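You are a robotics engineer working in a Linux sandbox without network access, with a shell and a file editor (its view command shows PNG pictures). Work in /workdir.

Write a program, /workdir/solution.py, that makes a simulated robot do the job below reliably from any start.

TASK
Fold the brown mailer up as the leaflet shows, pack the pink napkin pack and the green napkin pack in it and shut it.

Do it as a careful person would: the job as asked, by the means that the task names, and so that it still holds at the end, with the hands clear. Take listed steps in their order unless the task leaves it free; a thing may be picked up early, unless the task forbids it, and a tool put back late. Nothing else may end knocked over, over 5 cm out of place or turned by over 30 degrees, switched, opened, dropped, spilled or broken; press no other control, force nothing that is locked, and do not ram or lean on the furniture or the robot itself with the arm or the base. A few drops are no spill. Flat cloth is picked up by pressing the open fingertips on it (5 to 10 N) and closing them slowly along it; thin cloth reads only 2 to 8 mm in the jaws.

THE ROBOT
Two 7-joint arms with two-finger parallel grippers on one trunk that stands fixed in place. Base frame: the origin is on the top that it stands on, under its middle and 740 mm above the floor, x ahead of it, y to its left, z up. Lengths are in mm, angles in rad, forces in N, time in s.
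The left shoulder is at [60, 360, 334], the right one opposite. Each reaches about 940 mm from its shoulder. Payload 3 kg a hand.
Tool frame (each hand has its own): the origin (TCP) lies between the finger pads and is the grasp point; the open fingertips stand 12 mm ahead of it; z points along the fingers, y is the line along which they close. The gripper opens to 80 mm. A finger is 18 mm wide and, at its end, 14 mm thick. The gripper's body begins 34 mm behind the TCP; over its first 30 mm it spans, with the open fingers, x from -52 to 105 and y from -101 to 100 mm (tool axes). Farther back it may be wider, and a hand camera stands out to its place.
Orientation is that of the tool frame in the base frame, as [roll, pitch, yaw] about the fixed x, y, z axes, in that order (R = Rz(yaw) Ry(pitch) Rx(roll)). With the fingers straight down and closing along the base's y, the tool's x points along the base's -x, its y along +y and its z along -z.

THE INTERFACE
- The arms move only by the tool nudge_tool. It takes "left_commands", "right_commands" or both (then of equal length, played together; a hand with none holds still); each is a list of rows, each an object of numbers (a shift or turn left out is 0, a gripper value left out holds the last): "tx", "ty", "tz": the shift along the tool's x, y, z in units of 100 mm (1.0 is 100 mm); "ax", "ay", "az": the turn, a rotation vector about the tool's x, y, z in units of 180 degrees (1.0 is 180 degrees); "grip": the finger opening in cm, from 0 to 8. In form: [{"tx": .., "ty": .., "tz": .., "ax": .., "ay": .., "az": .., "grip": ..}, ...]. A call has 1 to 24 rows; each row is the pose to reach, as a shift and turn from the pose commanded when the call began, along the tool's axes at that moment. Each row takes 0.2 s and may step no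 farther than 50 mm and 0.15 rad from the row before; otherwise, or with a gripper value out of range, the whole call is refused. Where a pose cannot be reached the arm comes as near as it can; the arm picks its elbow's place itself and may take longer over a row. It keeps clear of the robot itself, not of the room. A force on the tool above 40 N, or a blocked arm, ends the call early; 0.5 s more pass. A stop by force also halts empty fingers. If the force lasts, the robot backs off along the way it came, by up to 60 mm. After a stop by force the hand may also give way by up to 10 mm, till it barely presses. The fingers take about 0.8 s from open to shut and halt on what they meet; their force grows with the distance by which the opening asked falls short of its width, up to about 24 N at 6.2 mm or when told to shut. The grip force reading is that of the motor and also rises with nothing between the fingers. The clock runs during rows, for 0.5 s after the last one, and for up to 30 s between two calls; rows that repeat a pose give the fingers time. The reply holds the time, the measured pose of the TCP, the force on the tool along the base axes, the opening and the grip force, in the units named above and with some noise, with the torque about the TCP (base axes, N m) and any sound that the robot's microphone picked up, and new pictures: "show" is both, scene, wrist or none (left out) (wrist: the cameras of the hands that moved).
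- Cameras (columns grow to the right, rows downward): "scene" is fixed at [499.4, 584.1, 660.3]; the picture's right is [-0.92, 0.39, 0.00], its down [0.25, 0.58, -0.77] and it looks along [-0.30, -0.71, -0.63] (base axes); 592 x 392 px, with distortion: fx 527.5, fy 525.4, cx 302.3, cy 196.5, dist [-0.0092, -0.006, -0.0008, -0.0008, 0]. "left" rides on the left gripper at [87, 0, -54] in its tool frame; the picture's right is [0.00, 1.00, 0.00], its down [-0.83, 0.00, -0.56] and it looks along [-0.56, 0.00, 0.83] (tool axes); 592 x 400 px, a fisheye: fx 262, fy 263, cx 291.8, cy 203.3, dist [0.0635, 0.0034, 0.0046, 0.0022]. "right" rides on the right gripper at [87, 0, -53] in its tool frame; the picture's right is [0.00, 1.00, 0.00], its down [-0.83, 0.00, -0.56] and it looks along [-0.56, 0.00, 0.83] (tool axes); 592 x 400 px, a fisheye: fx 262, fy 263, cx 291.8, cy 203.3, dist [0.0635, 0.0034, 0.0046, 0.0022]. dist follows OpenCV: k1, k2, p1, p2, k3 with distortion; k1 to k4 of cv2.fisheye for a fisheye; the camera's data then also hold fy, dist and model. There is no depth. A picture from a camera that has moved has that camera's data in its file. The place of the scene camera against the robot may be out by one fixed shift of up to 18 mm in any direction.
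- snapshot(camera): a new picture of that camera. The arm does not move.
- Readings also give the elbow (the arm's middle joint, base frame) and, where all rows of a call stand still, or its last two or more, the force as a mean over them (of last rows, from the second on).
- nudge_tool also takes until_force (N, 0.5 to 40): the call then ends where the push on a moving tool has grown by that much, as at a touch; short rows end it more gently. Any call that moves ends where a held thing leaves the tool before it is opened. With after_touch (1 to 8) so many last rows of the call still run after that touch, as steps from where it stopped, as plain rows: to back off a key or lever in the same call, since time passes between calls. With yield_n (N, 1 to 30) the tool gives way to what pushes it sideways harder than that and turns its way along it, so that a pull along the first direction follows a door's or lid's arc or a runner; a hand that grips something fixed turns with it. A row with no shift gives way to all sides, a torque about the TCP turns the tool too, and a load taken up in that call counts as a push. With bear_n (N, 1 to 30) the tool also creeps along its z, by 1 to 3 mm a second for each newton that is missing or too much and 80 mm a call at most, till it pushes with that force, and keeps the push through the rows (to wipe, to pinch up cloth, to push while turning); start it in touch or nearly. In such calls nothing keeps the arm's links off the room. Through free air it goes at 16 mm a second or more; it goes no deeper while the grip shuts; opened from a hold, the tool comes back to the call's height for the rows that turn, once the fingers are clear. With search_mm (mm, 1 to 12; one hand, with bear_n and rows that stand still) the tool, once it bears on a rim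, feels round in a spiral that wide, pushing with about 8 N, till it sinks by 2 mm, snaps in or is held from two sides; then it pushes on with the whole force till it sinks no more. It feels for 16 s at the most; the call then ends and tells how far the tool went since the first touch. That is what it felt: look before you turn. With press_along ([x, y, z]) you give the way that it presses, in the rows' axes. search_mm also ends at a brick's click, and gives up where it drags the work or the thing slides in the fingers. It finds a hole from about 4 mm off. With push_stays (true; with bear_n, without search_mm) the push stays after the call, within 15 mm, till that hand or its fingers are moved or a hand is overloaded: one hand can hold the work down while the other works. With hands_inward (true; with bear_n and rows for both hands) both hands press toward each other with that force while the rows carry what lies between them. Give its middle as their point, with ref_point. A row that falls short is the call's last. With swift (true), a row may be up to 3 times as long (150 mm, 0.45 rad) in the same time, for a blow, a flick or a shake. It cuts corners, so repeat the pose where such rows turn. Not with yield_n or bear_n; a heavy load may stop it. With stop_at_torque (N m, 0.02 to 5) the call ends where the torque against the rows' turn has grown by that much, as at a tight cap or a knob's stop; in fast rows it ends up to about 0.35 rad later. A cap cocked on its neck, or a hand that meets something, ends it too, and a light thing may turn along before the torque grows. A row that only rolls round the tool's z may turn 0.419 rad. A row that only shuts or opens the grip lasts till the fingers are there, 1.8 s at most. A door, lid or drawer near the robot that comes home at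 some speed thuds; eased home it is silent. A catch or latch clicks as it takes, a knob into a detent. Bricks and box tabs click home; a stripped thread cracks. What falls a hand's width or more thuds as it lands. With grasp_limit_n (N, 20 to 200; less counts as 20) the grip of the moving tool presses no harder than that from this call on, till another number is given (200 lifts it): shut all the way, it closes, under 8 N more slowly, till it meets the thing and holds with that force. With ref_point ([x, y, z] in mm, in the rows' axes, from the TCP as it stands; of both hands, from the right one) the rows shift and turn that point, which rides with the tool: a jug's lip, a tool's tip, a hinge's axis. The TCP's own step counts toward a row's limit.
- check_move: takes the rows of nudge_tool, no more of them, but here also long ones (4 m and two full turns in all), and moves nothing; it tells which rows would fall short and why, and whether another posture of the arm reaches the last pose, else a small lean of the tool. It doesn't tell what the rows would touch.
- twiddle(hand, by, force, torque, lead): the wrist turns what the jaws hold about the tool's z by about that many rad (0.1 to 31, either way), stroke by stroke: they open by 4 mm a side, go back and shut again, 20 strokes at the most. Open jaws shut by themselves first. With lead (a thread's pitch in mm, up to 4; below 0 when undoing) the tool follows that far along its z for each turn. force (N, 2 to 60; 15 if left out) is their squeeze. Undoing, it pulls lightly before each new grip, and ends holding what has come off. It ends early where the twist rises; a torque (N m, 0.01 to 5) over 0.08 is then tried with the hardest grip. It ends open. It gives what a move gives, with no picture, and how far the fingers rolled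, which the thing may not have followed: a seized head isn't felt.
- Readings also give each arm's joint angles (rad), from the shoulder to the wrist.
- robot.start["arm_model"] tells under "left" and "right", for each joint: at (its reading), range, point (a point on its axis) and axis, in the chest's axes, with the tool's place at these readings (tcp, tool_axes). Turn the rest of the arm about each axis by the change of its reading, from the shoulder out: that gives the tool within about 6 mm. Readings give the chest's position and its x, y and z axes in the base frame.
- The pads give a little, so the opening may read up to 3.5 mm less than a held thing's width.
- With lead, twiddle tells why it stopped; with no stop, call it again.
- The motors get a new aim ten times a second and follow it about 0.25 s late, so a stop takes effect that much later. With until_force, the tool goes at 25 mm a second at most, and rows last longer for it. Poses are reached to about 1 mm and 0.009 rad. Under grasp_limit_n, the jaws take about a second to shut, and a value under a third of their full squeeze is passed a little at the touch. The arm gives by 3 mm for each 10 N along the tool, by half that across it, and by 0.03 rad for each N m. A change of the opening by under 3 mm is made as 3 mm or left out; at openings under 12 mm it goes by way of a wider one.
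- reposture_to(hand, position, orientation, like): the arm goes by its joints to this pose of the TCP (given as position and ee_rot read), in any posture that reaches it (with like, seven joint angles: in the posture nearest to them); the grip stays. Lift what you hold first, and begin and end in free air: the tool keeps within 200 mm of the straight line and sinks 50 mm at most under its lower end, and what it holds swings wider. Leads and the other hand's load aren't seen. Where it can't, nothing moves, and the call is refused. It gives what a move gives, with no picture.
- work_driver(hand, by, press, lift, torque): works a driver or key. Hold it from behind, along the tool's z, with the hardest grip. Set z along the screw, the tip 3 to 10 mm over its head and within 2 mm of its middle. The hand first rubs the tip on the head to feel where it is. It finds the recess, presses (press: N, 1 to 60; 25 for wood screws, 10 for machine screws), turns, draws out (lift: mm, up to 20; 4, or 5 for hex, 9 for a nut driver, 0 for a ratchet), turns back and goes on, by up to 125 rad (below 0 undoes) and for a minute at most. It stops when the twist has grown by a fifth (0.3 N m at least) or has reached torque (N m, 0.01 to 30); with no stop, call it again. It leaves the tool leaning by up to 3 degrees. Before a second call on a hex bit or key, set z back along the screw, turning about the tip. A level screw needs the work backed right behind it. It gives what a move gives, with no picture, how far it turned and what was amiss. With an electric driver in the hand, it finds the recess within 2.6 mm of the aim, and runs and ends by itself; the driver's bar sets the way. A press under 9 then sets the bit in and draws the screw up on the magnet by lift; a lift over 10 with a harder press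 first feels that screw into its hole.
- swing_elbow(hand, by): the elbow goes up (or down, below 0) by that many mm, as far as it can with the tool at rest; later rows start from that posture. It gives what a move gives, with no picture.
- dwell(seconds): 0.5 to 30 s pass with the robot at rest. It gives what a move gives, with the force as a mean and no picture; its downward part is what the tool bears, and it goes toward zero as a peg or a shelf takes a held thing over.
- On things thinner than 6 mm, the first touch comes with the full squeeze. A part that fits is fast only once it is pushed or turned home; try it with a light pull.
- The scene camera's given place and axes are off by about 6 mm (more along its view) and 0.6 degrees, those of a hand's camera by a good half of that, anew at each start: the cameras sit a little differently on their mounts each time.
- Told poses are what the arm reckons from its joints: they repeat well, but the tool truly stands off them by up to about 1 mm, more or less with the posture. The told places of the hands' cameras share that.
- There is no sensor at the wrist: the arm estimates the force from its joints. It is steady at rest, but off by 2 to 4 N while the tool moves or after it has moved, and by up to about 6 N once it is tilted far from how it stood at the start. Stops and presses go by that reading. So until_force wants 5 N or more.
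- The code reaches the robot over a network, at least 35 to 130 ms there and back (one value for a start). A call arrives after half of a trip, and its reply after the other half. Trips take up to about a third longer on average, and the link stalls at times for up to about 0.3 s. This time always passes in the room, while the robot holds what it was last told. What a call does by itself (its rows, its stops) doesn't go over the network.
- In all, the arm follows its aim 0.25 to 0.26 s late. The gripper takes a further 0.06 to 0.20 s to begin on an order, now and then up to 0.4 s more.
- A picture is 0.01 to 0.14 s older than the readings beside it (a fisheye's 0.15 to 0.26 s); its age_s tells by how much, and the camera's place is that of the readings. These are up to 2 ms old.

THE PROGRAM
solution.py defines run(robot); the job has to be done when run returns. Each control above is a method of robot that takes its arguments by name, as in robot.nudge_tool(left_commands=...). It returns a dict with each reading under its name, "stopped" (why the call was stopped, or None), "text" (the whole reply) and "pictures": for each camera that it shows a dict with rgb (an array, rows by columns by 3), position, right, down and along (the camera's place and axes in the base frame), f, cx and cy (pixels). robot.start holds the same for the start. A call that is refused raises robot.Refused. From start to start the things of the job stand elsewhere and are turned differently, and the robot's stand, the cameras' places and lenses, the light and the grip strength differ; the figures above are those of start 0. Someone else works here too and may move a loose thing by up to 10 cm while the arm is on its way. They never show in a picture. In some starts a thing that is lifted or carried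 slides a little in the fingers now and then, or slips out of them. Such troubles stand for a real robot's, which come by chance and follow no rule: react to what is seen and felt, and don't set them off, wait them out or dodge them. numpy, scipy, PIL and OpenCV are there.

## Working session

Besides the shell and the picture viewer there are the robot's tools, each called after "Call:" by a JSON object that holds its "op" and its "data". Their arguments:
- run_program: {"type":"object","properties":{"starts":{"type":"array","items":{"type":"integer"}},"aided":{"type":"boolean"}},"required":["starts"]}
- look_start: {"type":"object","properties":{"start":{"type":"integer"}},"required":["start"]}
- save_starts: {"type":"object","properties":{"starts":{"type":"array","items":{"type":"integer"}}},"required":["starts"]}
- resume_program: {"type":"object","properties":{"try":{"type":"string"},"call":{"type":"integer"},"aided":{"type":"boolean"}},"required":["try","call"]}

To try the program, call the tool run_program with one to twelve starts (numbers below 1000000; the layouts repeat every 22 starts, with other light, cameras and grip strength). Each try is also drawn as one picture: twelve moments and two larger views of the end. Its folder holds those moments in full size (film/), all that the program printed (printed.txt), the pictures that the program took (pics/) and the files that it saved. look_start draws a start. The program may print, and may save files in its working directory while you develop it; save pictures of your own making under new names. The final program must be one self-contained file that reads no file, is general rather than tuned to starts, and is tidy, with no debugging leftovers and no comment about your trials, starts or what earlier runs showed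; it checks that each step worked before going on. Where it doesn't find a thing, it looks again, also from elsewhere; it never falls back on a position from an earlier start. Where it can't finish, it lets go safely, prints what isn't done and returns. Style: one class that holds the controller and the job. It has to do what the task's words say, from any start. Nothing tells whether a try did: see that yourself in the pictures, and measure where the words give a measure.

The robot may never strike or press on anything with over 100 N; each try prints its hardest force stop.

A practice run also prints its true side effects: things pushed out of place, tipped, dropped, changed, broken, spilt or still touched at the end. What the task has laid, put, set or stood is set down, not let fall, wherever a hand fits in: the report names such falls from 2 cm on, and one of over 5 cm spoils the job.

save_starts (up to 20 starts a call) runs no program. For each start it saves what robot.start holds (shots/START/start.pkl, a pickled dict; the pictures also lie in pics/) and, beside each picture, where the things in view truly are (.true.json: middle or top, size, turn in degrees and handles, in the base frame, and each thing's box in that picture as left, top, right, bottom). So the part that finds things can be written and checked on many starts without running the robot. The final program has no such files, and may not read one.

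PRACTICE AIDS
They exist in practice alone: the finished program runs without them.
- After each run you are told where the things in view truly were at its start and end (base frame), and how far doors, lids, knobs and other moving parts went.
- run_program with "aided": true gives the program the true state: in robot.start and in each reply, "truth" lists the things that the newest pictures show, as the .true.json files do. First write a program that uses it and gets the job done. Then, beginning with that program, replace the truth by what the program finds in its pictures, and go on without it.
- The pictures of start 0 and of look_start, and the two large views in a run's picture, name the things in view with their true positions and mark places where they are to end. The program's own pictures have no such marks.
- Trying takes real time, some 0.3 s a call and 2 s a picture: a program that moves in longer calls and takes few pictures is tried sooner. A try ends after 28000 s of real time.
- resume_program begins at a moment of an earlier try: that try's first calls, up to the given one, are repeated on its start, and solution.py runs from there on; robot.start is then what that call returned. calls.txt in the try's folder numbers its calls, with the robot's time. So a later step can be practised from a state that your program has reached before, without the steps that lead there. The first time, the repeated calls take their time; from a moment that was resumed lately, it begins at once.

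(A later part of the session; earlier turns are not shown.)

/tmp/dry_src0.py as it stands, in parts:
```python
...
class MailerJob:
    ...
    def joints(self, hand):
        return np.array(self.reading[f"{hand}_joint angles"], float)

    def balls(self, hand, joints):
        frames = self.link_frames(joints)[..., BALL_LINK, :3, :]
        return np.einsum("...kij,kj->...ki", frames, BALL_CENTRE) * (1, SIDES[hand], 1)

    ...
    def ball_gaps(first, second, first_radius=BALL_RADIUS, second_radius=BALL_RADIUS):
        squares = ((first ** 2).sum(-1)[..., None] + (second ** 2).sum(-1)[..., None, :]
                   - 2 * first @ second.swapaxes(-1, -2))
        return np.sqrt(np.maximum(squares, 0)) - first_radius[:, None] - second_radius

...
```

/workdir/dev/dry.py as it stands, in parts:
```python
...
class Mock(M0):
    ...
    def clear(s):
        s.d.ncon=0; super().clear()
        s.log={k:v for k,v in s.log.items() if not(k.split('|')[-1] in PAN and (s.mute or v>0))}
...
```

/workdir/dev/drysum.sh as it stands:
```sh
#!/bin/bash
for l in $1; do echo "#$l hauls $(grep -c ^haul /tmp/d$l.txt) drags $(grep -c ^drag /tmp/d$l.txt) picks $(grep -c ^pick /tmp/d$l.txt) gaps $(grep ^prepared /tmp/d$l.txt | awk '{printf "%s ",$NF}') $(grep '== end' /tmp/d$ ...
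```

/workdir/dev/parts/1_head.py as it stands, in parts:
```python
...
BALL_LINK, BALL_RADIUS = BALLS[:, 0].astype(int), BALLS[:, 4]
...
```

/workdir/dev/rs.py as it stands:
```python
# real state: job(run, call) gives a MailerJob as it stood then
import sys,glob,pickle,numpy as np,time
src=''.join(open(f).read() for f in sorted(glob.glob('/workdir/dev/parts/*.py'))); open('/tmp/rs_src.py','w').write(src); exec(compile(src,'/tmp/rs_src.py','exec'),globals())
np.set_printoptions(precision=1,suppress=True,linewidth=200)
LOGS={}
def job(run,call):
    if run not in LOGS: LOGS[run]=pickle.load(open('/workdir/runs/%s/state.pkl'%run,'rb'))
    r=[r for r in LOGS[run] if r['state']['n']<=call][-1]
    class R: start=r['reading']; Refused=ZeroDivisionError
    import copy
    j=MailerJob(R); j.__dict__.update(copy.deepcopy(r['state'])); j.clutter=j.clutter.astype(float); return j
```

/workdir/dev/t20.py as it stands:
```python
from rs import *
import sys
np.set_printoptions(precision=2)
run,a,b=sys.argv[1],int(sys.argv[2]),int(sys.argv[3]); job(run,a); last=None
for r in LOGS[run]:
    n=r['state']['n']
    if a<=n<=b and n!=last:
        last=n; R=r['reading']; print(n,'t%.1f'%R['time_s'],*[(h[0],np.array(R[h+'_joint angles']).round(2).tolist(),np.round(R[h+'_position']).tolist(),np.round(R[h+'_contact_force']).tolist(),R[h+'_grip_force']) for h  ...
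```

Call:
{"op": "run_program", "data": {"starts": [67,46,50,53,54,77,56,57,58,60,62,65], "aided": true}}

```text
start 67: the program ran to its end; ended at 1547 s after 745 calls; force stops 0; side effects: none; picture: runs/061_start67/film.png
truly, at the start (base frame, mm): brown mailer middle [234.0, 10.0, 2.0], turned 72.0 degrees; pink napkin pack middle [235.0, -325.0, 8.0], turned -80.0 degrees; brown mailer inside top [231.0, 11.0, 3.0], turned 72.0 degrees; green napkin pack middle [207.0, 324.0, 8.0], turned 45.0 degrees; brown mailer right front ear middle [354.0, 99.0, 2.0], turned to -0.0 degrees (shut 90.0, open 0.0); brown mailer left front ear middle [281.0, -132.0, 2.0], turned to -0.0 degrees (shut 90.0, open 0.0); brown mailer right inner wall middle [293.0, 194.0, 2.0], turned to 0.0 degrees (shut 90.0, open 0.0); brown mailer front wall middle [319.0, -17.0, 2.0], turned to 0.0 degrees (shut 90.0, open 0.0); brown mailer right wall top middle [283.0, 163.0, 2.0], turned to 0.0 degrees (shut 90.0, open 0.0); brown mailer right outer wall middle [273.0, 132.0, 2.0], turned to -0.0 degrees (shut 90.0, open 0.0)
truly, at the end (base frame, mm): brown mailer middle [342.0, 16.0, 2.0], turned -90.0 degrees; pink napkin pack middle [346.0, -18.0, 11.0], turned -180.0 degrees; brown mailer inside top [346.0, 16.0, 3.0], turned -90.0 degrees; green napkin pack middle [345.0, 48.0, 11.0], turned 2.0 degrees; wooden rail middle [200.0, 1025.0, 8.0], turned 180.0 degrees
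truly, parts that move: brown mailer right front ear turns from 90 (shut) to 0 (open) degrees: -0 at the start, -2.8 to 149.6 on the way, 89.5 at the end; brown mailer left front ear turns from 90 (shut) to 0 (open) degrees: -0 at the start, -2.8 to 148.1 on the way, 89.5 at the end; brown mailer right inner wall turns from 90 (shut) to 0 (open) degrees: 0 at the start, 0 to 108.9 on the way, 90.2 at the end; brown mailer front wall turns from 90 (shut) to 0 (open) degrees: 0 at the start, 0 to 135.8 on the way, 89.1 at the end; brown mailer right wall top turns from 90 (shut) to 0 (open) degrees: 0 at the start, 0 to 98.3 on the way, 89.1 at the end; brown mailer right outer wall turns from 90 (shut) to 0 (open) degrees: -0 at the start, -0 to 90.2 on the way, 89.5 at the end; brown mailer right back ear turns from 90 (shut) to 0 (open) degrees: 0 at the start, -29.5 to 147.4 on the way, 89.5 at the end; brown mailer back wall turns from 90 (shut) to 0 (open) degrees: -0 at the start, -3 to 148.8 on the way, 91.2 at the end
== end: call 745 t1546 cpu108

start 46: the program ran to its end; ended at 1893 s after 886 calls; force stops 9, the hardest at 47 N; side effects: none; picture: runs/061_start46/film.png
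truly, at the start (base frame, mm): brown mailer middle [218.0, 119.0, 2.0], turned 102.0 degrees; pink napkin pack middle [235.0, -192.0, 8.0], turned -1.0 degrees; brown mailer inside top [214.0, 118.0, 3.0], turned 102.0 degrees; green napkin pack middle [258.0, 416.0, 8.0], turned -114.0 degrees; brown mailer left front ear middle [328.0, 18.0, 2.0], turned to -0.0 degrees (shut 90.0, open 0.0); brown mailer front wall middle [304.0, 137.0, 2.0], turned to 0.0 degrees (shut 90.0, open 0.0); brown mailer left inner wall middle [258.0, -70.0, 2.0], turned to 0.0 degrees (shut 90.0, open 0.0); brown mailer left wall top middle [251.0, -39.0, 2.0], turned to 0.0 degrees (shut 90.0, open 0.0); brown mailer left outer wall middle [244.0, -7.0, 2.0], turned to -0.0 degrees (shut 90.0, open 0.0); wooden rail middle [200.0, 1125.0, 8.0], turned -180.0 degrees; brown mailer right front ear middle [278.0, 255.0, 2.0], turned to -0.0 degrees (shut 90.0, open 0.0)
truly, at the end (base frame, mm): brown mailer middle [289.0, 103.0, 2.0], turned -34.0 degrees; pink napkin pack middle [241.0, 661.0, 8.0], turned 30.0 degrees; brown mailer inside top [291.0, 106.0, 3.0], turned -34.0 degrees; green napkin pack middle [327.0, 553.0, 8.0], turned -109.0 degrees; brown mailer tuck flap middle [351.0, 194.0, 194.0], turned to 0.5 degrees (shut 90.0, open 0.0); brown mailer left lid wing middle [251.0, 241.0, 114.0], turned to -0.9 degrees (shut 90.0, open 0.0); brown mailer lid middle [341.0, 179.0, 113.0], turned to 7.2 degrees (shut 90.0, open 0.0); brown mailer left front ear middle [186.0, 126.0, 34.0], turned to 83.8 degrees (shut 90.0, open 0.0); brown mailer right lid wing middle [409.0, 109.0, 119.0], turned to 65.2 degrees (shut 90.0, open 0.0); brown mailer front wall middle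 [253.0, 50.0, 30.0], turned to 78.8 degrees (shut 90.0, open 0.0); brown mailer left back ear middle [232.0, 196.0, 37.0], turned to 80.9 degrees (shut 90.0, open 0.0); brown mailer right inner wall middle [384.0, 38.0, 73.0], turned to 60.4 degrees (shut 90.0, open 0.0); brown mailer left outer wall middle [183.0, 175.0, 2.0], turned to 0.5 degrees (shut 90.0, open 0.0); brown mailer left wall top middle [156.0, 194.0, 2.0], turned to -0.0 degrees (shut 90.0, open 0.0); brown mailer back wall middle [328.0, 160.0, 29.0], turned to 70.1 degrees (shut 90.0, open 0.0); brown mailer right front ear middle [347.0, 17.0, 34.0], turned to 87.4 degrees (shut 90.0, open 0.0)
truly, parts that move: brown mailer left front ear turns from 90 (shut) to 0 (open) degrees: -0 at the start, -4.1 to 147.5 on the way, 83.8 at the end; brown mailer front wall turns from 90 (shut) to 0 (open) degrees: 0 at the start, 0 to 136.6 on the way, 78.8 at the end; brown mailer left inner wall turns from 90 (shut) to 0 (open) degrees: 0 at the start, 0 to 0 on the way, -0 at the end; brown mailer left wall top turns from 90 (shut) to 0 (open) degrees: 0 at the start, 0 to 0 on the way, -0 at the end; brown mailer left outer wall turns from 90 (shut) to 0 (open) degrees: -0 at the start, -0.2 to 1.6 on the way, 0.5 at the end; brown mailer right front ear turns from 90 (shut) to 0 (open) degrees: -0 at the start, -4.1 to 148.5 on the way, 87.4 at the end; brown mailer right inner wall turns from 90 (shut) to 0 (open) degrees: 0 at the start, 0 to 106 on the way, 60.4 at the end; brown mailer right wall top turns from 90 (shut) to 0 (open) degrees: 0 at the start, -0.7 to 53.1 on the way, 26.8 at the end
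Setback (folding the ears): the right hand was stopped in row 3 (right hand): the force on the tool passed its limit at 40 N (the 
Setback (rolling the side walls): the right hand was stopped in row 12 (right hand): the force on the tool passed its limit at 44 
Setback (rolling the side walls): the right hand was stopped in row 7 (right hand): the force on the tool passed its limit at 41 N
Setback (rolling the side walls): the right hand was stopped in row 6 (left hand): the force on the tool passed its limit at 40 N 
Setback (rolling the side walls): the left hand was stopped in row 4 (left hand): the force on the tool passed its limit at 40 N (
Setback (rolling the side walls): the right hand was stopped in row 7 (right hand): the force on the tool passed its limit at 47 N
Setback (rolling the side walls): the right hand was stopped in row 7 (right hand): the force on the tool passed its limit at 45 N
Setback (rolling the side walls): the right hand was stopped in row 7 (right hand): the force on the tool passed its limit at 41 N
Setback (rolling the side walls): the right hand was stopped in row 7 (right hand): the force on the tool passed its limit at 41 N
NOT DONE rolling the side walls did not work
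== end: call 886 t1893 cpu195

start 50: the program ran to its end; ended at 1801 s after 856 calls; force stops 1, the hardest at 40 N; side effects: none; picture: runs/061_start50/film.png
truly, at the start (base frame, mm): brown mailer middle [270.0, -132.0, 2.0], turned 72.0 degrees; pink napkin pack middle [210.0, -502.0, 8.0], turned -161.0 degrees; brown mailer inside top [266.0, -131.0, 3.0], turned 72.0 degrees; green napkin pack middle [319.0, 191.0, 8.0], turned 71.0 degrees; brown mailer right front ear middle [391.0, -45.0, 2.0], turned to -0.0 degrees (shut 90.0, open 0.0); brown mailer right inner wall middle [331.0, 51.0, 2.0], turned to 0.0 degrees (shut 90.0, open 0.0); brown mailer right wall top middle [321.0, 20.0, 2.0], turned to 0.0 degrees (shut 90.0, open 0.0); brown mailer right outer wall middle [310.0, -11.0, 2.0], turned to -0.0 degrees (shut 90.0, open 0.0); brown mailer front wall middle [354.0, -160.0, 2.0], turned to 0.0 degrees (shut 90.0, open 0.0); brown mailer right back ear middle [225.0, 10.0, 2.0], turned to 0.0 degrees (shut 90.0, open 0.0); brown mailer left front ear middle [315.0, -275.0, 2.0], turned to -0.0 degrees (shut 90.0, open 0.0); brown mailer back wall middle [186.0, -105.0, 2.0], turned to -0.0 degrees (shut 90.0, open 0.0)
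truly, at the end (base frame, mm): brown mailer middle [328.0, -26.0, 2.0], turned -30.0 degrees; brown mailer inside top [330.0, -22.0, 3.0], turned -30.0 degrees; wooden rail middle [200.0, 925.0, 8.0], turned -180.0 degrees; wooden rail middle [200.0, 980.0, 8.0], turned -180.0 degrees; wooden rail middle [200.0, 1035.0, 8.0], turned -180.0 degrees
truly, parts that move: brown mailer right front ear turns from 90 (shut) to 0 (open) degrees: -0 at the start, -3.5 to 147 on the way, 89.5 at the end; brown mailer right inner wall turns from 90 (shut) to 0 (open) degrees: 0 at the start, -0.1 to 111.7 on the way, 93.5 at the end; brown mailer right wall top turns from 90 (shut) to 0 (open) degrees: 0 at the start, -0.1 to 87.6 on the way, 85.7 at the end; brown mailer right outer wall turns from 90 (shut) to 0 (open) degrees: -0 at the start, -0 to 90.4 on the way, 89.5 at the end; brown mailer front wall turns from 90 (shut) to 0 (open) degrees: 0 at the start, 0 to 136.3 on the way, 89.2 at the end; brown mailer right back ear turns from 90 (shut) to 0 (open) degrees: 0 at the start, -30.2 to 150.2 on the way, 89.5 at the end; brown mailer left front ear turns from 90 (shut) to 0 (open) degrees: -0 at the start, -3.5 to 148.2 on the way, 89.5 at the end; brown mailer back wall turns from 90 (shut) to 0 (open) degrees: -0 at the start, -2.9 to 149 on the way, 91.2 at the end
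Setback (folding the ears): the right hand was stopped in row 1 (right hand): the force on the tool passed its limit at 40 N (the 
== end: call 856 t1801 cpu143

start 53: the program ran to its end; ended at 324 s after 207 calls; force stops 0; side effects: pink pack on the floor; pink pack was dropped, not set down; pink napkin pack was let fall 80 cm into its place; picture: runs/061_start53/film.png
truly, at the start (base frame, mm): brown mailer middle [161.0, 62.0, 2.0], turned 91.0 degrees; pink napkin pack middle [200.0, -284.0, 8.0], turned 25.0 degrees; brown mailer inside top [157.0, 62.0, 3.0], turned 91.0 degrees; green napkin pack middle [260.0, 357.0, 8.0], turned -39.0 degrees; brown mailer left front ear middle [249.0, -58.0, 2.0], turned to -0.0 degrees (shut 90.0, open 0.0); brown mailer front wall middle [249.0, 63.0, 2.0], turned to 0.0 degrees (shut 90.0, open 0.0)
truly, at the end (base frame, mm): brown mailer middle [161.0, 62.0, 2.0], turned 91.0 degrees; pink napkin pack middle [626.0, 157.0, -732.0], turned -30.0 degrees; brown mailer inside top [157.0, 62.0, 3.0], turned 91.0 degrees; green napkin pack middle [280.0, 621.0, 8.0], turned 90.0 degrees; brown mailer left front ear middle [249.0, -58.0, 2.0], turned to -0.0 degrees (shut 90.0, open 0.0); brown mailer front wall middle [249.0, 63.0, 2.0], turned to 0.0 degrees (shut 90.0, open 0.0); brown mailer left outer wall middle [162.0, -66.0, 2.0], turned to -0.0 degrees (shut 90.0, open 0.0); brown mailer left wall top middle [163.0, -98.0, 2.0], turned to 0.0 degrees (shut 90.0, open 0.0); brown mailer right front ear middle [246.0, 185.0, 2.0], turned to -0.0 degrees (shut 90.0, open 0.0); brown mailer left inner wall middle [163.0, -131.0, 2.0], turned to 0.0 degrees (shut 90.0, open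 0.0)
truly, parts that move: brown mailer left front ear turns from 90 (shut) to 0 (open) degrees: -0 at the start, -0 to -0 on the way, -0 at the end; brown mailer front wall turns from 90 (shut) to 0 (open) degrees: 0 at the start, 0 to 0 on the way, 0 at the end; brown mailer right inner wall turns from 90 (shut) to 0 (open) degrees: 0 at the start, 0 to 0 on the way, 0 at the end; brown mailer right front ear turns from 90 (shut) to 0 (open) degrees: -0 at the start, -0 to -0 on the way, -0 at the end; brown mailer right wall top turns from 90 (shut) to 0 (open) degrees: 0 at the start, 0 to 0 on the way, 0 at the end; brown mailer right outer wall turns from 90 (shut) to 0 (open) degrees: -0 at the start, -0 to -0 on the way, -0 at the end; brown mailer right back ear turns from 90 (shut) to 0 (open) degrees: 0 at the start, 0 to 0 on the way, 0 at the end; brown mailer left inner wall turns from 90 (shut) to 0 (open) degrees: 0 at the start, 0 to 0 on the way, 0 at the end
Setback (laying the pink pack aside): the left hand fell short of its aim.
Setback (laying the pink pack aside): the pink pack is not where it was.
Setback (looking): the pink pack is not to be seen.
NOT DONE the pink pack is not to be seen
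== end: call 206 t324 cpu13

start 54: the program ran to its end; ended at 2075 s after 939 calls; force stops 0; side effects: none; picture: runs/061_start54/film.png
truly, at the start (base frame, mm): brown mailer middle [187.0, -137.0, 2.0], turned 89.0 degrees; pink napkin pack middle [270.0, -468.0, 8.0], turned -173.0 degrees; brown mailer inside top [183.0, -137.0, 3.0], turned 89.0 degrees; green napkin pack middle [116.0, 183.0, 8.0], turned 38.0 degrees; brown mailer left inner wall middle [185.0, -330.0, 2.0], turned to 0.0 degrees (shut 90.0, open 0.0); brown mailer left front ear middle [273.0, -259.0, 2.0], turned to -0.0 degrees (shut 90.0, open 0.0); brown mailer left wall top middle [185.0, -298.0, 2.0], turned to 0.0 degrees (shut 90.0, open 0.0); brown mailer left outer wall middle [186.0, -265.0, 2.0], turned to -0.0 degrees (shut 90.0, open 0.0); brown mailer right front ear middle [276.0, -17.0, 2.0], turned to -0.0 degrees (shut 90.0, open 0.0); brown mailer front wall middle [276.0, -138.0, 2.0], turned to 0.0 degrees (shut 90.0, open 0.0); brown mailer left back ear middle [99.0, -257.0, 2.0], turned to 0.0 degrees (shut 90.0, open 0.0)
truly, at the end (base frame, mm): brown mailer middle [274.0, -55.0, 2.0], turned -126.0 degrees; pink napkin pack middle [258.0, -82.0, 11.0], turned 143.0 degrees; brown mailer inside top [278.0, -58.0, 3.0], turned -126.0 degrees; green napkin pack middle [294.0, -32.0, 11.0], turned 147.0 degrees
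truly, parts that move: brown mailer left inner wall turns from 90 (shut) to 0 (open) degrees: 0 at the start, 0 to 108.2 on the way, 90.4 at the end; brown mailer left front ear turns from 90 (shut) to 0 (open) degrees: -0 at the start, -4.5 to 150.1 on the way, 89.5 at the end; brown mailer left wall top turns from 90 (shut) to 0 (open) degrees: 0 at the start, 0 to 98.2 on the way, 88.9 at the end; brown mailer left outer wall turns from 90 (shut) to 0 (open) degrees: -0 at the start, -0 to 90.5 on the way, 89.5 at the end; brown mailer right front ear turns from 90 (shut) to 0 (open) degrees: -0 at the start, -4.5 to 150.5 on the way, 89.5 at the end; brown mailer front wall turns from 90 (shut) to 0 (open) degrees: 0 at the start, 0 to 136.9 on the way, 89.2 at the end; brown mailer left back ear turns from 90 (shut) to 0 (open) degrees: 0 at the start, -31.2 to 148.1 on the way, 89.5 at the end; brown mailer right inner wall turns from 90 (shut) to 0 (open) degrees: 0 at the start, 0 to 111 on the way, 92.8 at the end
Setback (rolling the side walls): the holding arm is in the way.
== end: call 939 t2075 cpu201

start 77: the program ran to its end; ended at 1482 s after 709 calls; force stops 0; side effects: none; picture: runs/061_start77/film.png
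truly, at the start (base frame, mm): brown mailer middle [277.0, -81.0, 2.0], turned 114.0 degrees; pink napkin pack middle [235.0, -394.0, 8.0], turned -150.0 degrees; brown mailer inside top [273.0, -82.0, 3.0], turned 114.0 degrees; green napkin pack middle [172.0, 212.0, 8.0], turned -45.0 degrees; brown mailer left inner wall middle [354.0, -258.0, 2.0], turned to 0.0 degrees (shut 90.0, open 0.0); brown mailer left wall top middle [341.0, -228.0, 2.0], turned to 0.0 degrees (shut 90.0, open 0.0); brown mailer left front ear middle [405.0, -157.0, 2.0], turned to -0.0 degrees (shut 90.0, open 0.0); brown mailer front wall middle [358.0, -45.0, 2.0], turned to 0.0 degrees (shut 90.0, open 0.0); brown mailer left outer wall middle [328.0, -198.0, 2.0], turned to -0.0 degrees (shut 90.0, open 0.0); brown mailer right front ear middle [308.0, 65.0, 2.0], turned to -0.0 degrees (shut 90.0, open 0.0); brown mailer left back ear middle [245.0, -226.0, 2.0], turned to 0.0 degrees (shut 90.0, open 0.0); brown mailer right outer wall middle [226.0, 37.0, 2.0], turned to -0.0 degrees (shut 90.0, open 0.0); brown mailer right wall top middle [212.0, 67.0, 2.0], turned to 0.0 degrees (shut 90.0, open 0.0); brown mailer left lid wing middle [158.0, -251.0, 2.0], turned to 0.0 degrees (shut 90.0, open 0.0)
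truly, at the end (base frame, mm): brown mailer middle [338.0, -9.0, 2.0], turned -115.0 degrees; pink napkin pack middle [327.0, -37.0, 11.0], turned -26.0 degrees; brown mailer inside top [341.0, -11.0, 3.0], turned -115.0 degrees; green napkin pack middle [351.0, 17.0, 11.0], turned 156.0 degrees
truly, parts that move: brown mailer left inner wall turns from 90 (shut) to 0 (open) degrees: 0 at the start, 0 to 110.7 on the way, 93.3 at the end; brown mailer left wall top turns from 90 (shut) to 0 (open) degrees: 0 at the start, 0 to 87.9 on the way, 86 at the end; brown mailer left front ear turns from 90 (shut) to 0 (open) degrees: -0 at the start, -2.8 to 147.8 on the way, 89.5 at the end; brown mailer front wall turns from 90 (shut) to 0 (open) degrees: 0 at the start, 0 to 135.8 on the way, 89.2 at the end; brown mailer left outer wall turns from 90 (shut) to 0 (open) degrees: -0 at the start, -0 to 90.4 on the way, 89.5 at the end; brown mailer right front ear turns from 90 (shut) to 0 (open) degrees: -0 at the start, -2.8 to 149.2 on the way, 89.5 at the end; brown mailer left back ear turns from 90 (shut) to 0 (open) degrees: 0 at the start, -30.1 to 149.2 on the way, 89.5 at the end; brown mailer right outer wall turns from 90 (shut) to 0 (open) degrees: -0 at the start, -0.9 to 90.4 on the way, 89.5 at the end
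Setback (laying the pink pack aside): the right hand was stopped in row 5 (right hand): the force on the tool changed by as much a
== end: call 709 t1482 cpu77

start 56: the program ran to its end; ended at 1953 s after 901 calls; force stops 0; side effects: none; picture: runs/061_start56/film.png
truly, at the start (base frame, mm): brown mailer middle [151.0, 169.0, 2.0], turned 92.0 degrees; pink napkin pack middle [118.0, -133.0, 8.0], turned 108.0 degrees; brown mailer inside top [147.0, 168.0, 3.0], turned 92.0 degrees; green napkin pack middle [-2.0, 585.0, 8.0], turned 142.0 degrees; brown mailer left front ear middle [242.0, 51.0, 2.0], turned to -0.0 degrees (shut 90.0, open 0.0); brown mailer front wall middle [239.0, 172.0, 2.0], turned to 0.0 degrees (shut 90.0, open 0.0)
truly, at the end (base frame, mm): brown mailer middle [190.0, -7.0, 2.0], turned 117.0 degrees; pink napkin pack middle [173.0, 19.0, 11.0], turned -154.0 degrees; brown mailer inside top [186.0, -9.0, 3.0], turned 117.0 degrees; green napkin pack middle [202.0, -37.0, 11.0], turned -152.0 degrees
truly, parts that move: brown mailer left front ear turns from 90 (shut) to 0 (open) degrees: -0 at the start, -4.3 to 149.2 on the way, 89.5 at the end; brown mailer front wall turns from 90 (shut) to 0 (open) degrees: 0 at the start, 0 to 136.8 on the way, 89.2 at the end; brown mailer right inner wall turns from 90 (shut) to 0 (open) degrees: 0 at the start, 0 to 109.5 on the way, 89.9 at the end; brown mailer right wall top turns from 90 (shut) to 0 (open) degrees: 0 at the start, -0.5 to 98.3 on the way, 89.5 at the end; brown mailer right front ear turns from 90 (shut) to 0 (open) degrees: -0 at the start, -4.3 to 147.6 on the way, 89.5 at the end; brown mailer right outer wall turns from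 90 (shut) to 0 (open) degrees: -0 at the start, -1.4 to 90.4 on the way, 89.5 at the end; brown mailer left outer wall turns from 90 (shut) to 0 (open) degrees: -0 at the start, -0 to 90.4 on the way, 89.5 at the end; brown mailer left wall top turns from 90 (shut) to 0 (open) degrees: 0 at the start, 0 to 89.2 on the way, 87 at the end
== end: call 901 t1953 cpu325

start 57: the program ran to its end; ended at 1690 s after 804 calls; force stops 0; side effects: none; picture: runs/061_start57/film.png
truly, at the start (base frame, mm): brown mailer middle [255.0, 24.0, 2.0], turned 69.0 degrees; pink napkin pack middle [242.0, -340.0, 8.0], turned 165.0 degrees; brown mailer inside top [251.0, 25.0, 3.0], turned 69.0 degrees; green napkin pack middle [218.0, 317.0, 8.0], turned -127.0 degrees; brown mailer right front ear middle [380.0, 105.0, 2.0], turned to -0.0 degrees (shut 90.0, open 0.0); brown mailer right inner wall middle [325.0, 204.0, 2.0], turned to 0.0 degrees (shut 90.0, open 0.0); brown mailer right wall top middle [313.0, 174.0, 2.0], turned to 0.0 degrees (shut 90.0, open 0.0); brown mailer right outer wall middle [301.0, 143.0, 2.0], turned to -0.0 degrees (shut 90.0, open 0.0); brown mailer front wall middle [337.0, -8.0, 2.0], turned to 0.0 degrees (shut 90.0, open 0.0); brown mailer left front ear middle [292.0, -121.0, 2.0], turned to -0.0 degrees (shut 90.0, open 0.0); brown mailer right back ear middle [217.0, 168.0, 2.0], turned to 0.0 degrees (shut 90.0, open 0.0)
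truly, at the end (base frame, mm): brown mailer middle [322.0, -11.0, 2.0], turned -113.0 degrees; pink napkin pack middle [311.0, -38.0, 11.0], turned -24.0 degrees; brown mailer inside top [325.0, -12.0, 3.0], turned -113.0 degrees; green napkin pack middle [336.0, 19.0, 11.0], turned 158.0 degrees; wooden rail middle [200.0, 1025.0, 8.0], turned 180.0 degrees
truly, parts that move: brown mailer right front ear turns from 90 (shut) to 0 (open) degrees: -0 at the start, -2.1 to 153.3 on the way, 89.5 at the end; brown mailer right inner wall turns from 90 (shut) to 0 (open) degrees: 0 at the start, 0 to 99.3 on the way, 90.2 at the end; brown mailer right wall top turns from 90 (shut) to 0 (open) degrees: 0 at the start, 0 to 98.2 on the way, 89.1 at the end; brown mailer right outer wall turns from 90 (shut) to 0 (open) degrees: -0 at the start, -0 to 90.5 on the way, 89.5 at the end; brown mailer front wall turns from 90 (shut) to 0 (open) degrees: 0 at the start, 0 to 135.4 on the way, 89.3 at the end; brown mailer left front ear turns from 90 (shut) to 0 (open) degrees: -0 at the start, -2.1 to 151.4 on the way, 89.5 at the end; brown mailer right back ear turns from 90 (shut) to 0 (open) degrees: 0 at the start, -29.3 to 150.6 on the way, 89.5 at the end; brown mailer back wall turns from 90 (shut) to 0 (open) degrees: -0 at the start, -2.5 to 148.7 on the way, 91 at the end
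== end: call 804 t1690 cpu122

start 58: the program ran to its end; ended at 1830 s after 865 calls; force stops 0; side effects: none; picture: runs/061_start58/film.png
truly, at the start (base frame, mm): brown mailer middle [145.0, -165.0, 2.0], turned 109.0 degrees; pink napkin pack middle [186.0, -568.0, 8.0], turned 120.0 degrees; brown mailer inside top [141.0, -166.0, 3.0], turned 109.0 degrees; green napkin pack middle [168.0, 175.0, 8.0], turned -144.0 degrees
truly, at the end (base frame, mm): brown mailer middle [271.0, 24.0, 2.0], turned -85.0 degrees; pink napkin pack middle [278.0, -7.0, 11.0], turned 5.0 degrees; brown mailer inside top [275.0, 24.0, 3.0], turned -85.0 degrees; green napkin pack middle [272.0, 60.0, 11.0], turned 6.0 degrees
truly, parts that move: brown mailer right front ear turns from 90 (shut) to 0 (open) degrees: -0 at the start, -3.5 to 147.4 on the way, 89.5 at the end; brown mailer front wall turns from 90 (shut) to 0 (open) degrees: 0 at the start, 0 to 136.3 on the way, 89.2 at the end; brown mailer left front ear turns from 90 (shut) to 0 (open) degrees: -0 at the start, -3.5 to 149.3 on the way, 89.5 at the end; brown mailer left outer wall turns from 90 (shut) to 0 (open) degrees: -0 at the start, -2 to 90.5 on the way, 89.6 at the end; brown mailer left inner wall turns from 90 (shut) to 0 (open) degrees: 0 at the start, -0.1 to 108.9 on the way, 85.5 at the end; brown mailer left wall top turns from 90 (shut) to 0 (open) degrees: 0 at the start, -0.1 to 95 on the way, 93.8 at the end; brown mailer left back ear turns from 90 (shut) to 0 (open) degrees: 0 at the start, -29.9 to 136.6 on the way, 89.5 at the end; brown mailer right outer wall turns from 90 (shut) to 0 (open) degrees: -0 at the start, -1.4 to 90.4 on the way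, 89.5 at the end
Setback (rolling the side walls): the holding arm is in the way.
== end: call 865 t1830 cpu162

start 60: the program ran to its end; ended at 1827 s after 758 calls; force stops 0; side effects: none; picture: runs/061_start60/film.png
truly, at the start (base frame, mm): brown mailer middle [119.0, 187.0, 2.0], turned 67.0 degrees; pink napkin pack middle [136.0, -99.0, 8.0], turned 26.0 degrees; brown mailer inside top [115.0, 188.0, 3.0], turned 67.0 degrees; green napkin pack middle [164.0, 530.0, 8.0], turned 17.0 degrees; brown mailer front wall middle [200.0, 153.0, 2.0], turned to 0.0 degrees (shut 90.0, open 0.0); brown mailer right front ear middle [246.0, 265.0, 2.0], turned to -0.0 degrees (shut 90.0, open 0.0); brown mailer left front ear middle [153.0, 42.0, 2.0], turned to -0.0 degrees (shut 90.0, open 0.0)
truly, at the end (base frame, mm): brown mailer middle [205.0, 83.0, 2.0], turned -59.0 degrees; pink napkin pack middle [224.0, 61.0, 11.0], turned 31.0 degrees; brown mailer inside top [209.0, 86.0, 3.0], turned -59.0 degrees; green napkin pack middle [220.0, 659.0, 8.0], turned -60.0 degrees; brown mailer tuck flap middle [258.0, 116.0, 201.0], turned to -0.4 degrees (shut 90.0, open 0.0); brown mailer right lid wing middle [314.0, 22.0, 119.0], turned to 0.2 degrees (shut 90.0, open 0.0); brown mailer lid middle [257.0, 115.0, 118.0], turned to 0.1 degrees (shut 90.0, open 0.0); brown mailer right wall top middle [255.0, 2.0, 61.0], turned to 90.3 degrees (shut 90.0, open 0.0); brown mailer right inner wall middle [253.0, 5.0, 31.0], turned to 89.0 degrees (shut 90.0, open 0.0); brown mailer right outer wall middle [257.0, -1.0, 31.0], turned to 89.5 degrees (shut 90.0, open 0.0); brown mailer front wall middle [155.0, 53.0, 31.0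], turned to 90.0 degrees (shut 90.0, open 0.0); brown mailer left lid wing middle [200.0, 208.0, 119.0], turned to 0.3 degrees (shut 90.0, open 0.0); brown mailer left wall top middle [156.0, 165.0, 61.0], turned to 88.4 degrees (shut 90.0, open 0.0); brown mailer back wall middle [256.0, 114.0, 31.0], turned to 89.2 degrees (shut 90.0, open 0.0); brown mailer left inner wall middle [158.0, 161.0, 32.0], turned to 90.9 degrees (shut 90.0, open 0.0); brown mailer left outer wall middle [154.0, 168.0, 31.0], turned to 89.5 degrees (shut 90.0, open 0.0)
truly, parts that move: brown mailer front wall turns from 90 (shut) to 0 (open) degrees: 0 at the start, 0 to 136.5 on the way, 90 at the end; brown mailer right front ear turns from 90 (shut) to 0 (open) degrees: -0 at the start, -3.8 to 147.5 on the way, 89.5 at the end; brown mailer left front ear turns from 90 (shut) to 0 (open) degrees: -0 at the start, -3.8 to 148.1 on the way, 89.5 at the end; brown mailer right inner wall turns from 90 (shut) to 0 (open) degrees: 0 at the start, 0 to 110 on the way, 89 at the end; brown mailer right wall top turns from 90 (shut) to 0 (open) degrees: 0 at the start, -0.5 to 98.3 on the way, 90.3 at the end; brown mailer right outer wall turns from 90 (shut) to 0 (open) degrees: -0 at the start, -2.3 to 90.4 on the way, 89.5 at the end; brown mailer left outer wall turns from 90 (shut) to 0 (open) degrees: -0 at the start, -0 to 90.4 on the way, 89.5 at the end; brown mailer left wall top turns from 90 (shut) to 0 (open) degrees: 0 at the start, 0 to 89.9 on the way, 88.4 at the end
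Setback (laying the pink pack aside): the left hand was stopped in row 6 (left hand): the held thing left the tool; the commanded 
Setback (rolling the side walls): there is no place where the arms can do the next step.
Setback (looking): the left arm finds no free way.
Setback (packing the green pack): there is no place where the arms can do the next step.
Setback (packing the green pack): there is no place where the arms can do the next step.
Setback (packing the green pack): there is no place where the arms can do the next step.
Setback (packing the green pack): there is no place where the arms can do the next step.
Setback (packing the green pack): there is no place where the arms can do the next step.
NOT DONE packing the green pack did not work
== end: call 758 t1827 cpu1265

start 62: the program ran to its end; ended at 1483 s after 723 calls; force stops 0; side effects: none; picture: runs/061_start62/film.png
truly, at the start (base frame, mm): brown mailer middle [273.0, -32.0, 2.0], turned 86.0 degrees; pink napkin pack middle [264.0, -484.0, 8.0], turned -18.0 degrees; brown mailer inside top [269.0, -32.0, 3.0], turned 86.0 degrees; green napkin pack middle [284.0, 312.0, 8.0], turned -13.0 degrees; brown mailer left front ear middle [352.0, -159.0, 2.0], turned to -0.0 degrees (shut 90.0, open 0.0); brown mailer left inner wall middle [260.0, -225.0, 2.0], turned to 0.0 degrees (shut 90.0, open 0.0); brown mailer left wall top middle [262.0, -193.0, 2.0], turned to 0.0 degrees (shut 90.0, open 0.0); brown mailer left outer wall middle [264.0, -160.0, 2.0], turned to -0.0 degrees (shut 90.0, open 0.0); brown mailer right front ear middle [369.0, 82.0, 2.0], turned to -0.0 degrees (shut 90.0, open 0.0); brown mailer front wall middle [361.0, -38.0, 2.0],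 turned to 0.0 degrees (shut 90.0, open 0.0)
truly, at the end (base frame, mm): 
truly, parts that move: brown mailer left front ear turns from 90 (shut) to 0 (open) degrees: -0 at the start, -3.3 to 149.3 on the way, 89.5 at the end; brown mailer left inner wall turns from 90 (shut) to 0 (open) degrees: 0 at the start, 0 to 109.5 on the way, 92.6 at the end; brown mailer left wall top turns from 90 (shut) to 0 (open) degrees: 0 at the start, 0 to 88.4 on the way, 86.7 at the end; brown mailer left outer wall turns from 90 (shut) to 0 (open) degrees: -0 at the start, -0 to 90.3 on the way, 89.5 at the end; brown mailer right front ear turns from 90 (shut) to 0 (open) degrees: -0 at the start, -3.3 to 150.6 on the way, 89.5 at the end; brown mailer front wall turns from 90 (shut) to 0 (open) degrees: 0 at the start, -0.3 to 136.1 on the way, 89.1 at the end; brown mailer right inner wall turns from 90 (shut) to 0 (open) degrees: 0 at the start, 0 to 107.1 on the way, 90.5 at the end; brown mailer right wall top turns from 90 (shut) to 0 (open) degrees: 0 at the start, -0.6 to 98.3 on the way, 88.8 at the end
== end: call 723 t1483 cpu71

start 65: the program ran to its end; ended at 1737 s after 845 calls; force stops 0; side effects: none; picture: runs/061_start65/film.png
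truly, at the start (base frame, mm): brown mailer middle [153.0, -26.0, 2.0], turned 100.0 degrees; pink napkin pack middle [224.0, -338.0, 8.0], turned 144.0 degrees; brown mailer inside top [149.0, -27.0, 3.0], turned 100.0 degrees; green napkin pack middle [251.0, 305.0, 8.0], turned -35.0 degrees; brown mailer left front ear middle [260.0, -131.0, 2.0], turned to -0.0 degrees (shut 90.0, open 0.0); brown mailer left inner wall middle [186.0, -216.0, 2.0], turned to 0.0 degrees (shut 90.0, open 0.0); brown mailer left wall top middle [180.0, -184.0, 2.0], turned to 0.0 degrees (shut 90.0, open 0.0); brown mailer left outer wall middle [175.0, -152.0, 2.0], turned to -0.0 degrees (shut 90.0, open 0.0)
truly, at the end (base frame, mm): brown mailer middle [272.0, 22.0, 2.0], turned -85.0 degrees; pink napkin pack middle [279.0, -10.0, 11.0], turned -175.0 degrees; brown mailer inside top [276.0, 22.0, 3.0], turned -85.0 degrees; green napkin pack middle [273.0, 57.0, 11.0], turned -174.0 degrees
truly, parts that move: brown mailer left front ear turns from 90 (shut) to 0 (open) degrees: -0 at the start, -2.3 to 151.4 on the way, 89.5 at the end; brown mailer left inner wall turns from 90 (shut) to 0 (open) degrees: 0 at the start, 0 to 110.5 on the way, 85.5 at the end; brown mailer left wall top turns from 90 (shut) to 0 (open) degrees: 0 at the start, 0 to 95 on the way, 93.8 at the end; brown mailer left outer wall turns from 90 (shut) to 0 (open) degrees: -0 at the start, -0 to 90.5 on the way, 89.6 at the end; brown mailer right front ear turns from 90 (shut) to 0 (open) degrees: -0 at the start, -2.3 to 149 on the way, 89.5 at the end; brown mailer right wall top turns from 90 (shut) to 0 (open) degrees: 0 at the start, -0.6 to 90 on the way, 88.6 at the end;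 brown mailer right outer wall turns from 90 (shut) to 0 (open) degrees: -0 at the start, -0.2 to 90.4 on the way, 89.5 at the end; brown mailer right inner wall turns from 90 (shut) to 0 (open) degrees: 0 at the start, 0 to 106.4 on the way, 90.7 at the end
== end: call 845 t1737 cpu123
```

```bash
cd /workdir/dev; ./drysum.sh "0 1 2 3 4 5 6 7 8 9 10 11 12 13 14 15 16 17 18 21" 2 2>/dev/null | cut -c1-150; cd ../runs; for s in 67 50 54 77 56 57 58 62 65; do echo $s $(grep "^[0-9]* find" 061_start$s/log.txt | tail -1 | cut -c1-150); grep " shut_lid " 061_start$s/log.txt | tail -1 | cut -c1-100; done
```

```text
#0 hauls 7 drags 2 picks 4 gaps 18 24 23 11 22 21 19 21 23 23 33 32 16 23 32   call 572 t1302 cpu72
      !! {'left q6': -0.56}
#1 hauls 7 drags 1 picks 4 gaps 23 24 14 20 24 14 17 22 23 25 33 26 16 27 27   call 558 t1265 cpu84
      !! {'right q7': 2.08, 'right short': 3.0, 'right q6': -0.58}
      !! {'right_l6_0|tuck flap': -10.0}
#2 hauls 9 drags 2 picks 4 gaps 29 26 24 20 24 17 23 22 23 14 31 31 18 28 30   call 579 t1313 cpu72
#3 hauls 18 drags 2 picks 4 gaps 13 19 20 20 21 22 23 0 28 6 28 27 27 27 28   call 690 t1524 cpu407
      !! {'left_palm|post1': -2.0}
      !! {'left_palm|post1': 0.0}
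#4 hauls 6 drags 1 picks 4 gaps 19 26 30 14 13 30 19 19 22 30 33 31 23 30 33   call 521 t1226 cpu62
#5 hauls 9 drags 1 picks 4 gaps 20 21 8 20 24 24 20 20 24 27 33 28 17 21 29   call 573 t1303 cpu86
#6 hauls 7 drags 2 picks 4 gaps 27 22 14 20 24 20 16 14 21 23 33 33 16 18 26   call 568 t1282 cpu84
      !! {'left q5': 2.86}
      !! {'left q5': 2.84}
#7 hauls 8 drags 1 picks 3 gaps 31 24 25 29 13 22 24 12 26 27 33 32 17 27 33   call 555 t1242 cpu66
#8 hauls 20 drags 2 picks 4 gaps 12 19 20 20 22 21 23 15 25 12 26 20 19 19 23   call 754 t1635 cpu313
      !! {'right_l6_0|tuck flap': -1.0}
      !! {'left_l3_0|post2': -4.0}
#9 hauls 16 drags 2 picks 4 gaps 25 26 20 20 23 18 26 17 25 18 21 26 19 27 19   call 701 t1592 cpu161
      !! {'left_palm|post1': -1.0}
      !! {'left_palm|post1': 0.0}
#10 hauls 13 drags 2 picks 4 gaps 32 26 21 20 24 19 31 24 21 20 28 24 25 27 21   call 624 t1435 cpu130
      !! {'left_l5_1|post2': 3.0, 'left_l5_2|post2': 3.0}
      !! {'left_l5_2|post2': 6.0}
#11 hauls 6 drags 1 picks 4 gaps 32 26 24 14 22 23 20 19 24 22 33 31 19 24 21   call 539 t1236 cpu68
#12 hauls 15 drags 2 picks 4 gaps 15 19 10 20 24 23 20 2 22 7 30 31 21 27 27   call 669 t1485 cpu228
      !! {'right_l6_0|tuck flap': -9.0}
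      !! {'right q4': 3.02}
#13 hauls 7 drags 1 picks 4 gaps 23 26 17 20 23 21 18 20 22 23 33 25 21 20 18   call 555 t1262 cpu77
#14 hauls 12 drags 2 picks 3 gaps 18 24 17 20 23 24 29 25 23 27 33 26 27 23 19   call 607 t1374 cpu120
Setback (looking): the right arm finds no free way.
      !! {'left_l5_1|post2': 4.0, 'left_l5_2|post2': -7.0}
#15 hauls 7 drags 2 picks 3 gaps 25 26 29 14 13 22 23 22 25 27 33 33 16 28 33   call 535 t1223 cpu73
#16 hauls 21 drags 2 picks 4 gaps 8 19 20 20 22 22 27 0 23 0 29 17 19 17 23   call 755 t1649 cpu393
      !! {'left q4': 3.02}
      !! {'left_l5_2|tuck flap': -9.0}
#17 hauls 7 drags 1 picks 4 gaps 31 26 25 14 13 23 26 24 21 32 32 33 28 27 17   call 554 t1260 cpu61
      !! {'left_l6_0|tuck flap': -7.0}
#18 hauls 6 drags 2 picks 4 gaps 32 26 22 16 13 22 30 23 26 27 32 33 28 28 20   call 551 t1235 cpu53
#21 hauls 16 drags 2 picks 4 gaps 31 20 19 28 20 19 28 22 31 23 22 24 23 27 22   call 684 t1532 cpu130
      !! {'right_l6_0|tuck flap': -5.0}
      !! {'right_l6_0|tuck flap': -2.0}
67 743 find[0.0] [342.3 19.3 -89.5] err [ 3.3 -0.4 -0.5] fw=89+3 low=90+4 lwt=86+4 liw=94-4 lw=90+5 BAD
735 shut_lid M+2+2-0 ld=90 t=90 |r F-0,2,5 w70.7
50 853 find[0.0] [325.8 -24.5 -30. ] err [ 2.6 -0.2 -0. ] lbe=90+8 low=90+3 liw=87+3 lw=89-3 rwt=86+4 riw=94-4 BAD
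844 shut_lid M+1+5-0 ld=90 t=90 |l F-2,-0,5 w70.1
54 935 find[0.0] [ 274.4 -56.1 -125.9] err [-0.6 -1. -0.1] low=90+3 row=90+3 rwt=86+3 riw=93-3 rw=90-9 BAD
924 shut_lid M-1+3-0 ld=90 t=90 |r F0,0,5 w69.8
77 705 find[0.0] [ 338.1 -13.2 -115.1] err [-3.8 -1.8 0.1] bw=91+3 lbe=90-3 lwt=86+4 liw=93-3 row=90+5 BAD
696 shut_lid M+0+2+0 ld=89 t=90 |r F2,1,2 w69.9
56 898 find[0.0] [187.1 -4.5 118.1] err [-3.6 -1.4 -1.1] ld=90-4 lfe=90-3 lbe=90-3 row=90+4 rw=89-3 BAD
888 shut_lid M+1+5-0 ld=89 t=90 |r F-1,1,7 w69.8
57 800 find[0.0] [ 321.8 -11. -113. ] err [-0.1 0.2 0. ] lwt=87+3 rw=93-8
788 shut_lid M+1+3+0 ld=90 t=90 |r F0,-0,3 w69.9
58 862 find[0.0] [269.7 26.9 -84.4] err [ 3. 1. -0.6] fw=89+3 low=90+4 lwt=94-4 liw=86+4 BAD
853 shut_lid M+1-5+0 ld=89 t=90 |r F0,-2,2 w70.2
62 721 find[0.0] [371.7 0. -80.3] err [-1.9 0.6 -0.7] fw=89+3 lwt=87+3 liw=93-3 row=90+4
713 shut_lid M+1+4-1 ld=90 t=90 |l F-0,-1,2 w70.0
65 842 find[0.0] [271.2 22.7 -85.1] err [0.8 0.7 0.1] fw=89+3 low=90+4 lwt=94-5 liw=86+4
833 shut_lid M+1-4+0 ld=89 t=90 |r F-1,-0,5 w69.9
```

```bash
cd /workdir/runs; sed -n '1,48p' 061_start53/log.txt | cut -c1-200
```

```text
  38 pack pink [ 199.8 -283.1   25.7] err [-0.2  0.9  0.7] z 8.0 tilt 0
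  38 pack green [263.1 356.6 143.3] err [ 3.1 -0.4  2.3] z 8.0 tilt 0
38 survey [160.5  61.9  90.9] err [ 0.1 -0.5  0.1]  
table [[-1.0, 0.0, 392.0], [0.0, -1.0, 602.0], [1.0, 0.0, 348.0], [0.0, 1.0, 698.0]]
== laying the green pack aside: call 38 t54 cpu4
pick left green [263.1 356.6 143.3] [ 0.9 -0.3 -0.7  3.  -0.5  0.9 -3.2] lean 25
44 above M+0-0+0  |l F1,-1,1 w80.0
  46 pack green [257.6 356.8 141.4] err [-2.4 -0.2  0.4] z 8.0 tilt 0
47 pick M+0-0+0  |l F1,1,2 w80.0
48 down M+0-0+0  |l F-0,0,2 w80.0
49 pick M+0-0+0  |l F-1,1,2 w50.5
50 pick M+0-0+0  |l F1,0,1 w50.5
set down [280. 620. 270.]
53 set_down M+0-0+0  |l F-0,-0,2 w50.5
54 set_down M+0-0+0  |l F0,1,2 w50.5
55 set_down M+0-0+0  |l F-1,0,1 w79.5
56 above M+0-0+0  |l F-1,0,-0 w79.5
  58 pack green [280.8 619.2  90. ] err [ 0.8 -1.8  0. ] z 8.0 tilt 0
== laying the pink pack aside: call 58 t94 cpu6
pick left pink [ 199.8 -283.1   25.7] [0.6 0.7 0.7 1.9 0.  0.7 1.6] lean 25
62 above M+0-0+0  |l F-0,-0,0 w79.5
  64 pack pink [ 198.5 -284.8   25.7] err [-1.5 -0.8  0.7] z 8.0 tilt 0
65 pick M+0-0+0  |l F-1,0,0 w79.5
66 down M+0-0+0  |l F-1,0,3 w79.5
67 pick M+0-0+0  |l F-1,0,3 w50.8
68 pick M+0-0+0  |l F-1,1,-1 w50.8
set down [ 280. -340.   90.]
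   TEXT 69 left hand out of reach, approached as far as the arm can: row 8 (row 8: the arm would meet the other arm; short by 6.0 mm and 0.105 rad)
69 take_posture M+0-0+0  |l F-0,2,-1 w50.8
Setback (laying the pink pack aside): the left hand fell short of its aim.
   TEXT 70 left hand out of reach, approached as far as the arm can: row 1 (row 1: the arm would meet the other arm; short by 10.0 mm and 0.0 rad)
70 rise M+0-0+0  |l F-0,-0,-0 w50.8
   TEXT 71 left hand out of reach, approached as far as the arm can: row 1 (row 1: the arm would meet the other arm; short by 10.0 mm and 0.0 rad)
71 rise M+0-0+0  |l F-0,-0,-0 w50.8
   TEXT 72 left hand out of reach, approached as far as the arm can: row 1 (row 1: the arm would meet the other arm; short by 10.0 mm and 0.0 rad)
72 rise M+0-0+0  |l F-0,-0,-0 w50.8
  80 pack pink None [149. 751.   0.]
  99 pack pink [310. 192.   0.] err [ 160. -558.    0.] z 319.0 tilt 28
107 find[0.002] [160.6  62.1  90.9] err [-0.1 -0.4  0.1]  
pick left pink [310. 192.   0.] [ 1.  -0.1 -0.6  3.  -0.2  0.3 -2.4] lean 0
   heard thud, thud
110 above M-0-0+0  |l F-1,0,1 w79.8
  112 pack pink None [626. 157. -30.]
Setback (laying the pink pack aside): the pink pack is not where it was.
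113 free M-0-0+0  |l F-1,-1,0 w79.8
114 rise M-0-0+0  |l F-1,-1,0 w79.8
  122 pack pink None [626. 157. -30.]
  140 pack pink None [626. 157. -30.]
```

```bash
cd /workdir/dev; python3 t20.py 061_start53 67 73 left right; cat > t26.py <<'E'
from rs import *
import sys,re,os
def gaps(j):
    a,b=j.balls('left',j.joints('left')),j.balls('right',j.joints('right')); g=j.ball_gaps(a,b); i,k=np.unravel_index(g.argmin(),g.shape)
    return g.min().round(1),(int(i),int(BALL_LINK[i])),(int(k),int(BALL_LINK[k]))
for f in sorted(glob.glob('/workdir/runs/0[456]*/log.txt')):
    run=f.split('/')[-2]
    for l in open(f):
        m=re.match(r'\s+TEXT (\d+) (.*would meet.*)',l)
        if m:
            try: j=job(run,int(m[1])); print(run,m[1],m[2][:5],m[2][-90:],gaps(j))
            except Exception as e: print(run,e)
    LOGS.clear()
E
python3 t26.py | cut -c1-200
```

```text
67 t113.7 ('l', [0.71, 0.92, 0.57, 1.79, -0.0, 0.54, 1.54], [226.0, -272.0, 19.0], [-0.0, -1.0, 3.0], 18.9) ('r', [-1.25, -0.44, -0.04, 2.5, -0.02, 1.09, -1.28], [170.0, -750.0, 342.0], [1.0, 0.0, -1.0], 0.0) 
68 t115.5 ('l', [0.64, 0.73, 0.65, 1.85, 0.04, 0.65, 1.57], [226.0, -271.0, 109.0], [-0.0, -1.0, -1.0], 19.0) ('r', [-1.25, -0.44, -0.04, 2.5, -0.02, 1.09, -1.28], [170.0, -750.0, 342.0], [1.0, 0.0, -1.0], 0.1) 
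69 t117.7 ('l', [1.17, 0.64, 0.12, 1.88, 0.56, 0.3, 2.07], [269.0, -302.0, 109.0], [-2.0, -0.0, -1.0], 18.7) ('r', [-1.25, -0.44, -0.04, 2.5, -0.02, 1.08, -1.28], [170.0, -750.0, 342.0], [1.0, 0.0, -1.0], 0.1) 
70 t118.5 ('l', [1.17, 0.63, 0.12, 1.88, 0.56, 0.3, 2.07], [268.0, -302.0, 110.0], [0.0, -0.0, -0.0], 18.6) ('r', [-1.25, -0.44, -0.04, 2.5, -0.02, 1.09, -1.28], [170.0, -750.0, 342.0], [1.0, 0.0, -1.0], 0.0) 
71 t119.3 ('l', [1.17, 0.63, 0.12, 1.88, 0.56, 0.3, 2.07], [268.0, -302.0, 110.0], [0.0, -0.0, -0.0], 19.2) ('r', [-1.25, -0.44, -0.04, 2.5, -0.02, 1.09, -1.28], [170.0, -750.0, 342.0], [1.0, 0.0, -1.0], 0.0) 
72 t120.0 ('l', [1.17, 0.63, 0.12, 1.88, 0.56, 0.3, 2.07], [268.0, -302.0, 110.0], [0.0, -0.0, -0.0], 18.6) ('r', [-1.25, -0.44, -0.04, 2.5, -0.02, 1.09, -1.28], [170.0, -750.0, 342.0], [1.0, 0.0, -1.0], 0.1) 
73 t122.1 ('l', [0.57, 0.36, 0.07, 2.03, 0.43, 0.5, 1.22], [574.0, -33.0, 196.0], [1.0, -1.0, 1.0], 18.3) ('r', [-1.25, -0.44, -0.04, 2.5, -0.02, 1.09, -1.28], [170.0, -750.0, 342.0], [1.0, 0.0, -1.0], 0.1) 
048_start45 64 right rm can: row 6 (row 6: the arm would meet the robot's body; short by 23.0 mm and 0.087 rad) (np.float64(366.5), (7, 2), (22, 6))
048_start45 417 right  the arm can: row 7 (row 7: the arm would meet the other arm; short by 6.0 mm and 0.0 rad) (np.float64(15.0), (36, 8), (39, 8))
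048_start45 566 right e arm can: row 1 (row 1: the arm would meet the robot's body; short by 8.0 mm and 0.0 rad) (np.float64(25.9), (31, 8), (36, 8))
056_start51 165 left  he arm can: row 24 (row 24: the arm would meet the other arm; short by 4.0 mm and 0.0 rad) (np.float64(167.8), (31, 8), (34, 8))
056_start51 166 left   the arm can: row 1 (row 1: the arm would meet the other arm; short by 7.0 mm and 0.0 rad) (np.float64(-4.1), (35, 8), (21, 5))
061_start53 69 left  he arm can: row 8 (row 8: the arm would meet the other arm; short by 6.0 mm and 0.105 rad) (np.float64(1.9), (21, 5), (7, 2))
061_start53 70 left  the arm can: row 1 (row 1: the arm would meet the other arm; short by 10.0 mm and 0.0 rad) (np.float64(1.8), (21, 5), (7, 2))
061_start53 71 left  the arm can: row 1 (row 1: the arm would meet the other arm; short by 10.0 mm and 0.0 rad) (np.float64(1.8), (21, 5), (7, 2))
061_start53 72 left  the arm can: row 1 (row 1: the arm would meet the other arm; short by 10.0 mm and 0.0 rad) (np.float64(1.8), (21, 5), (7, 2))
```

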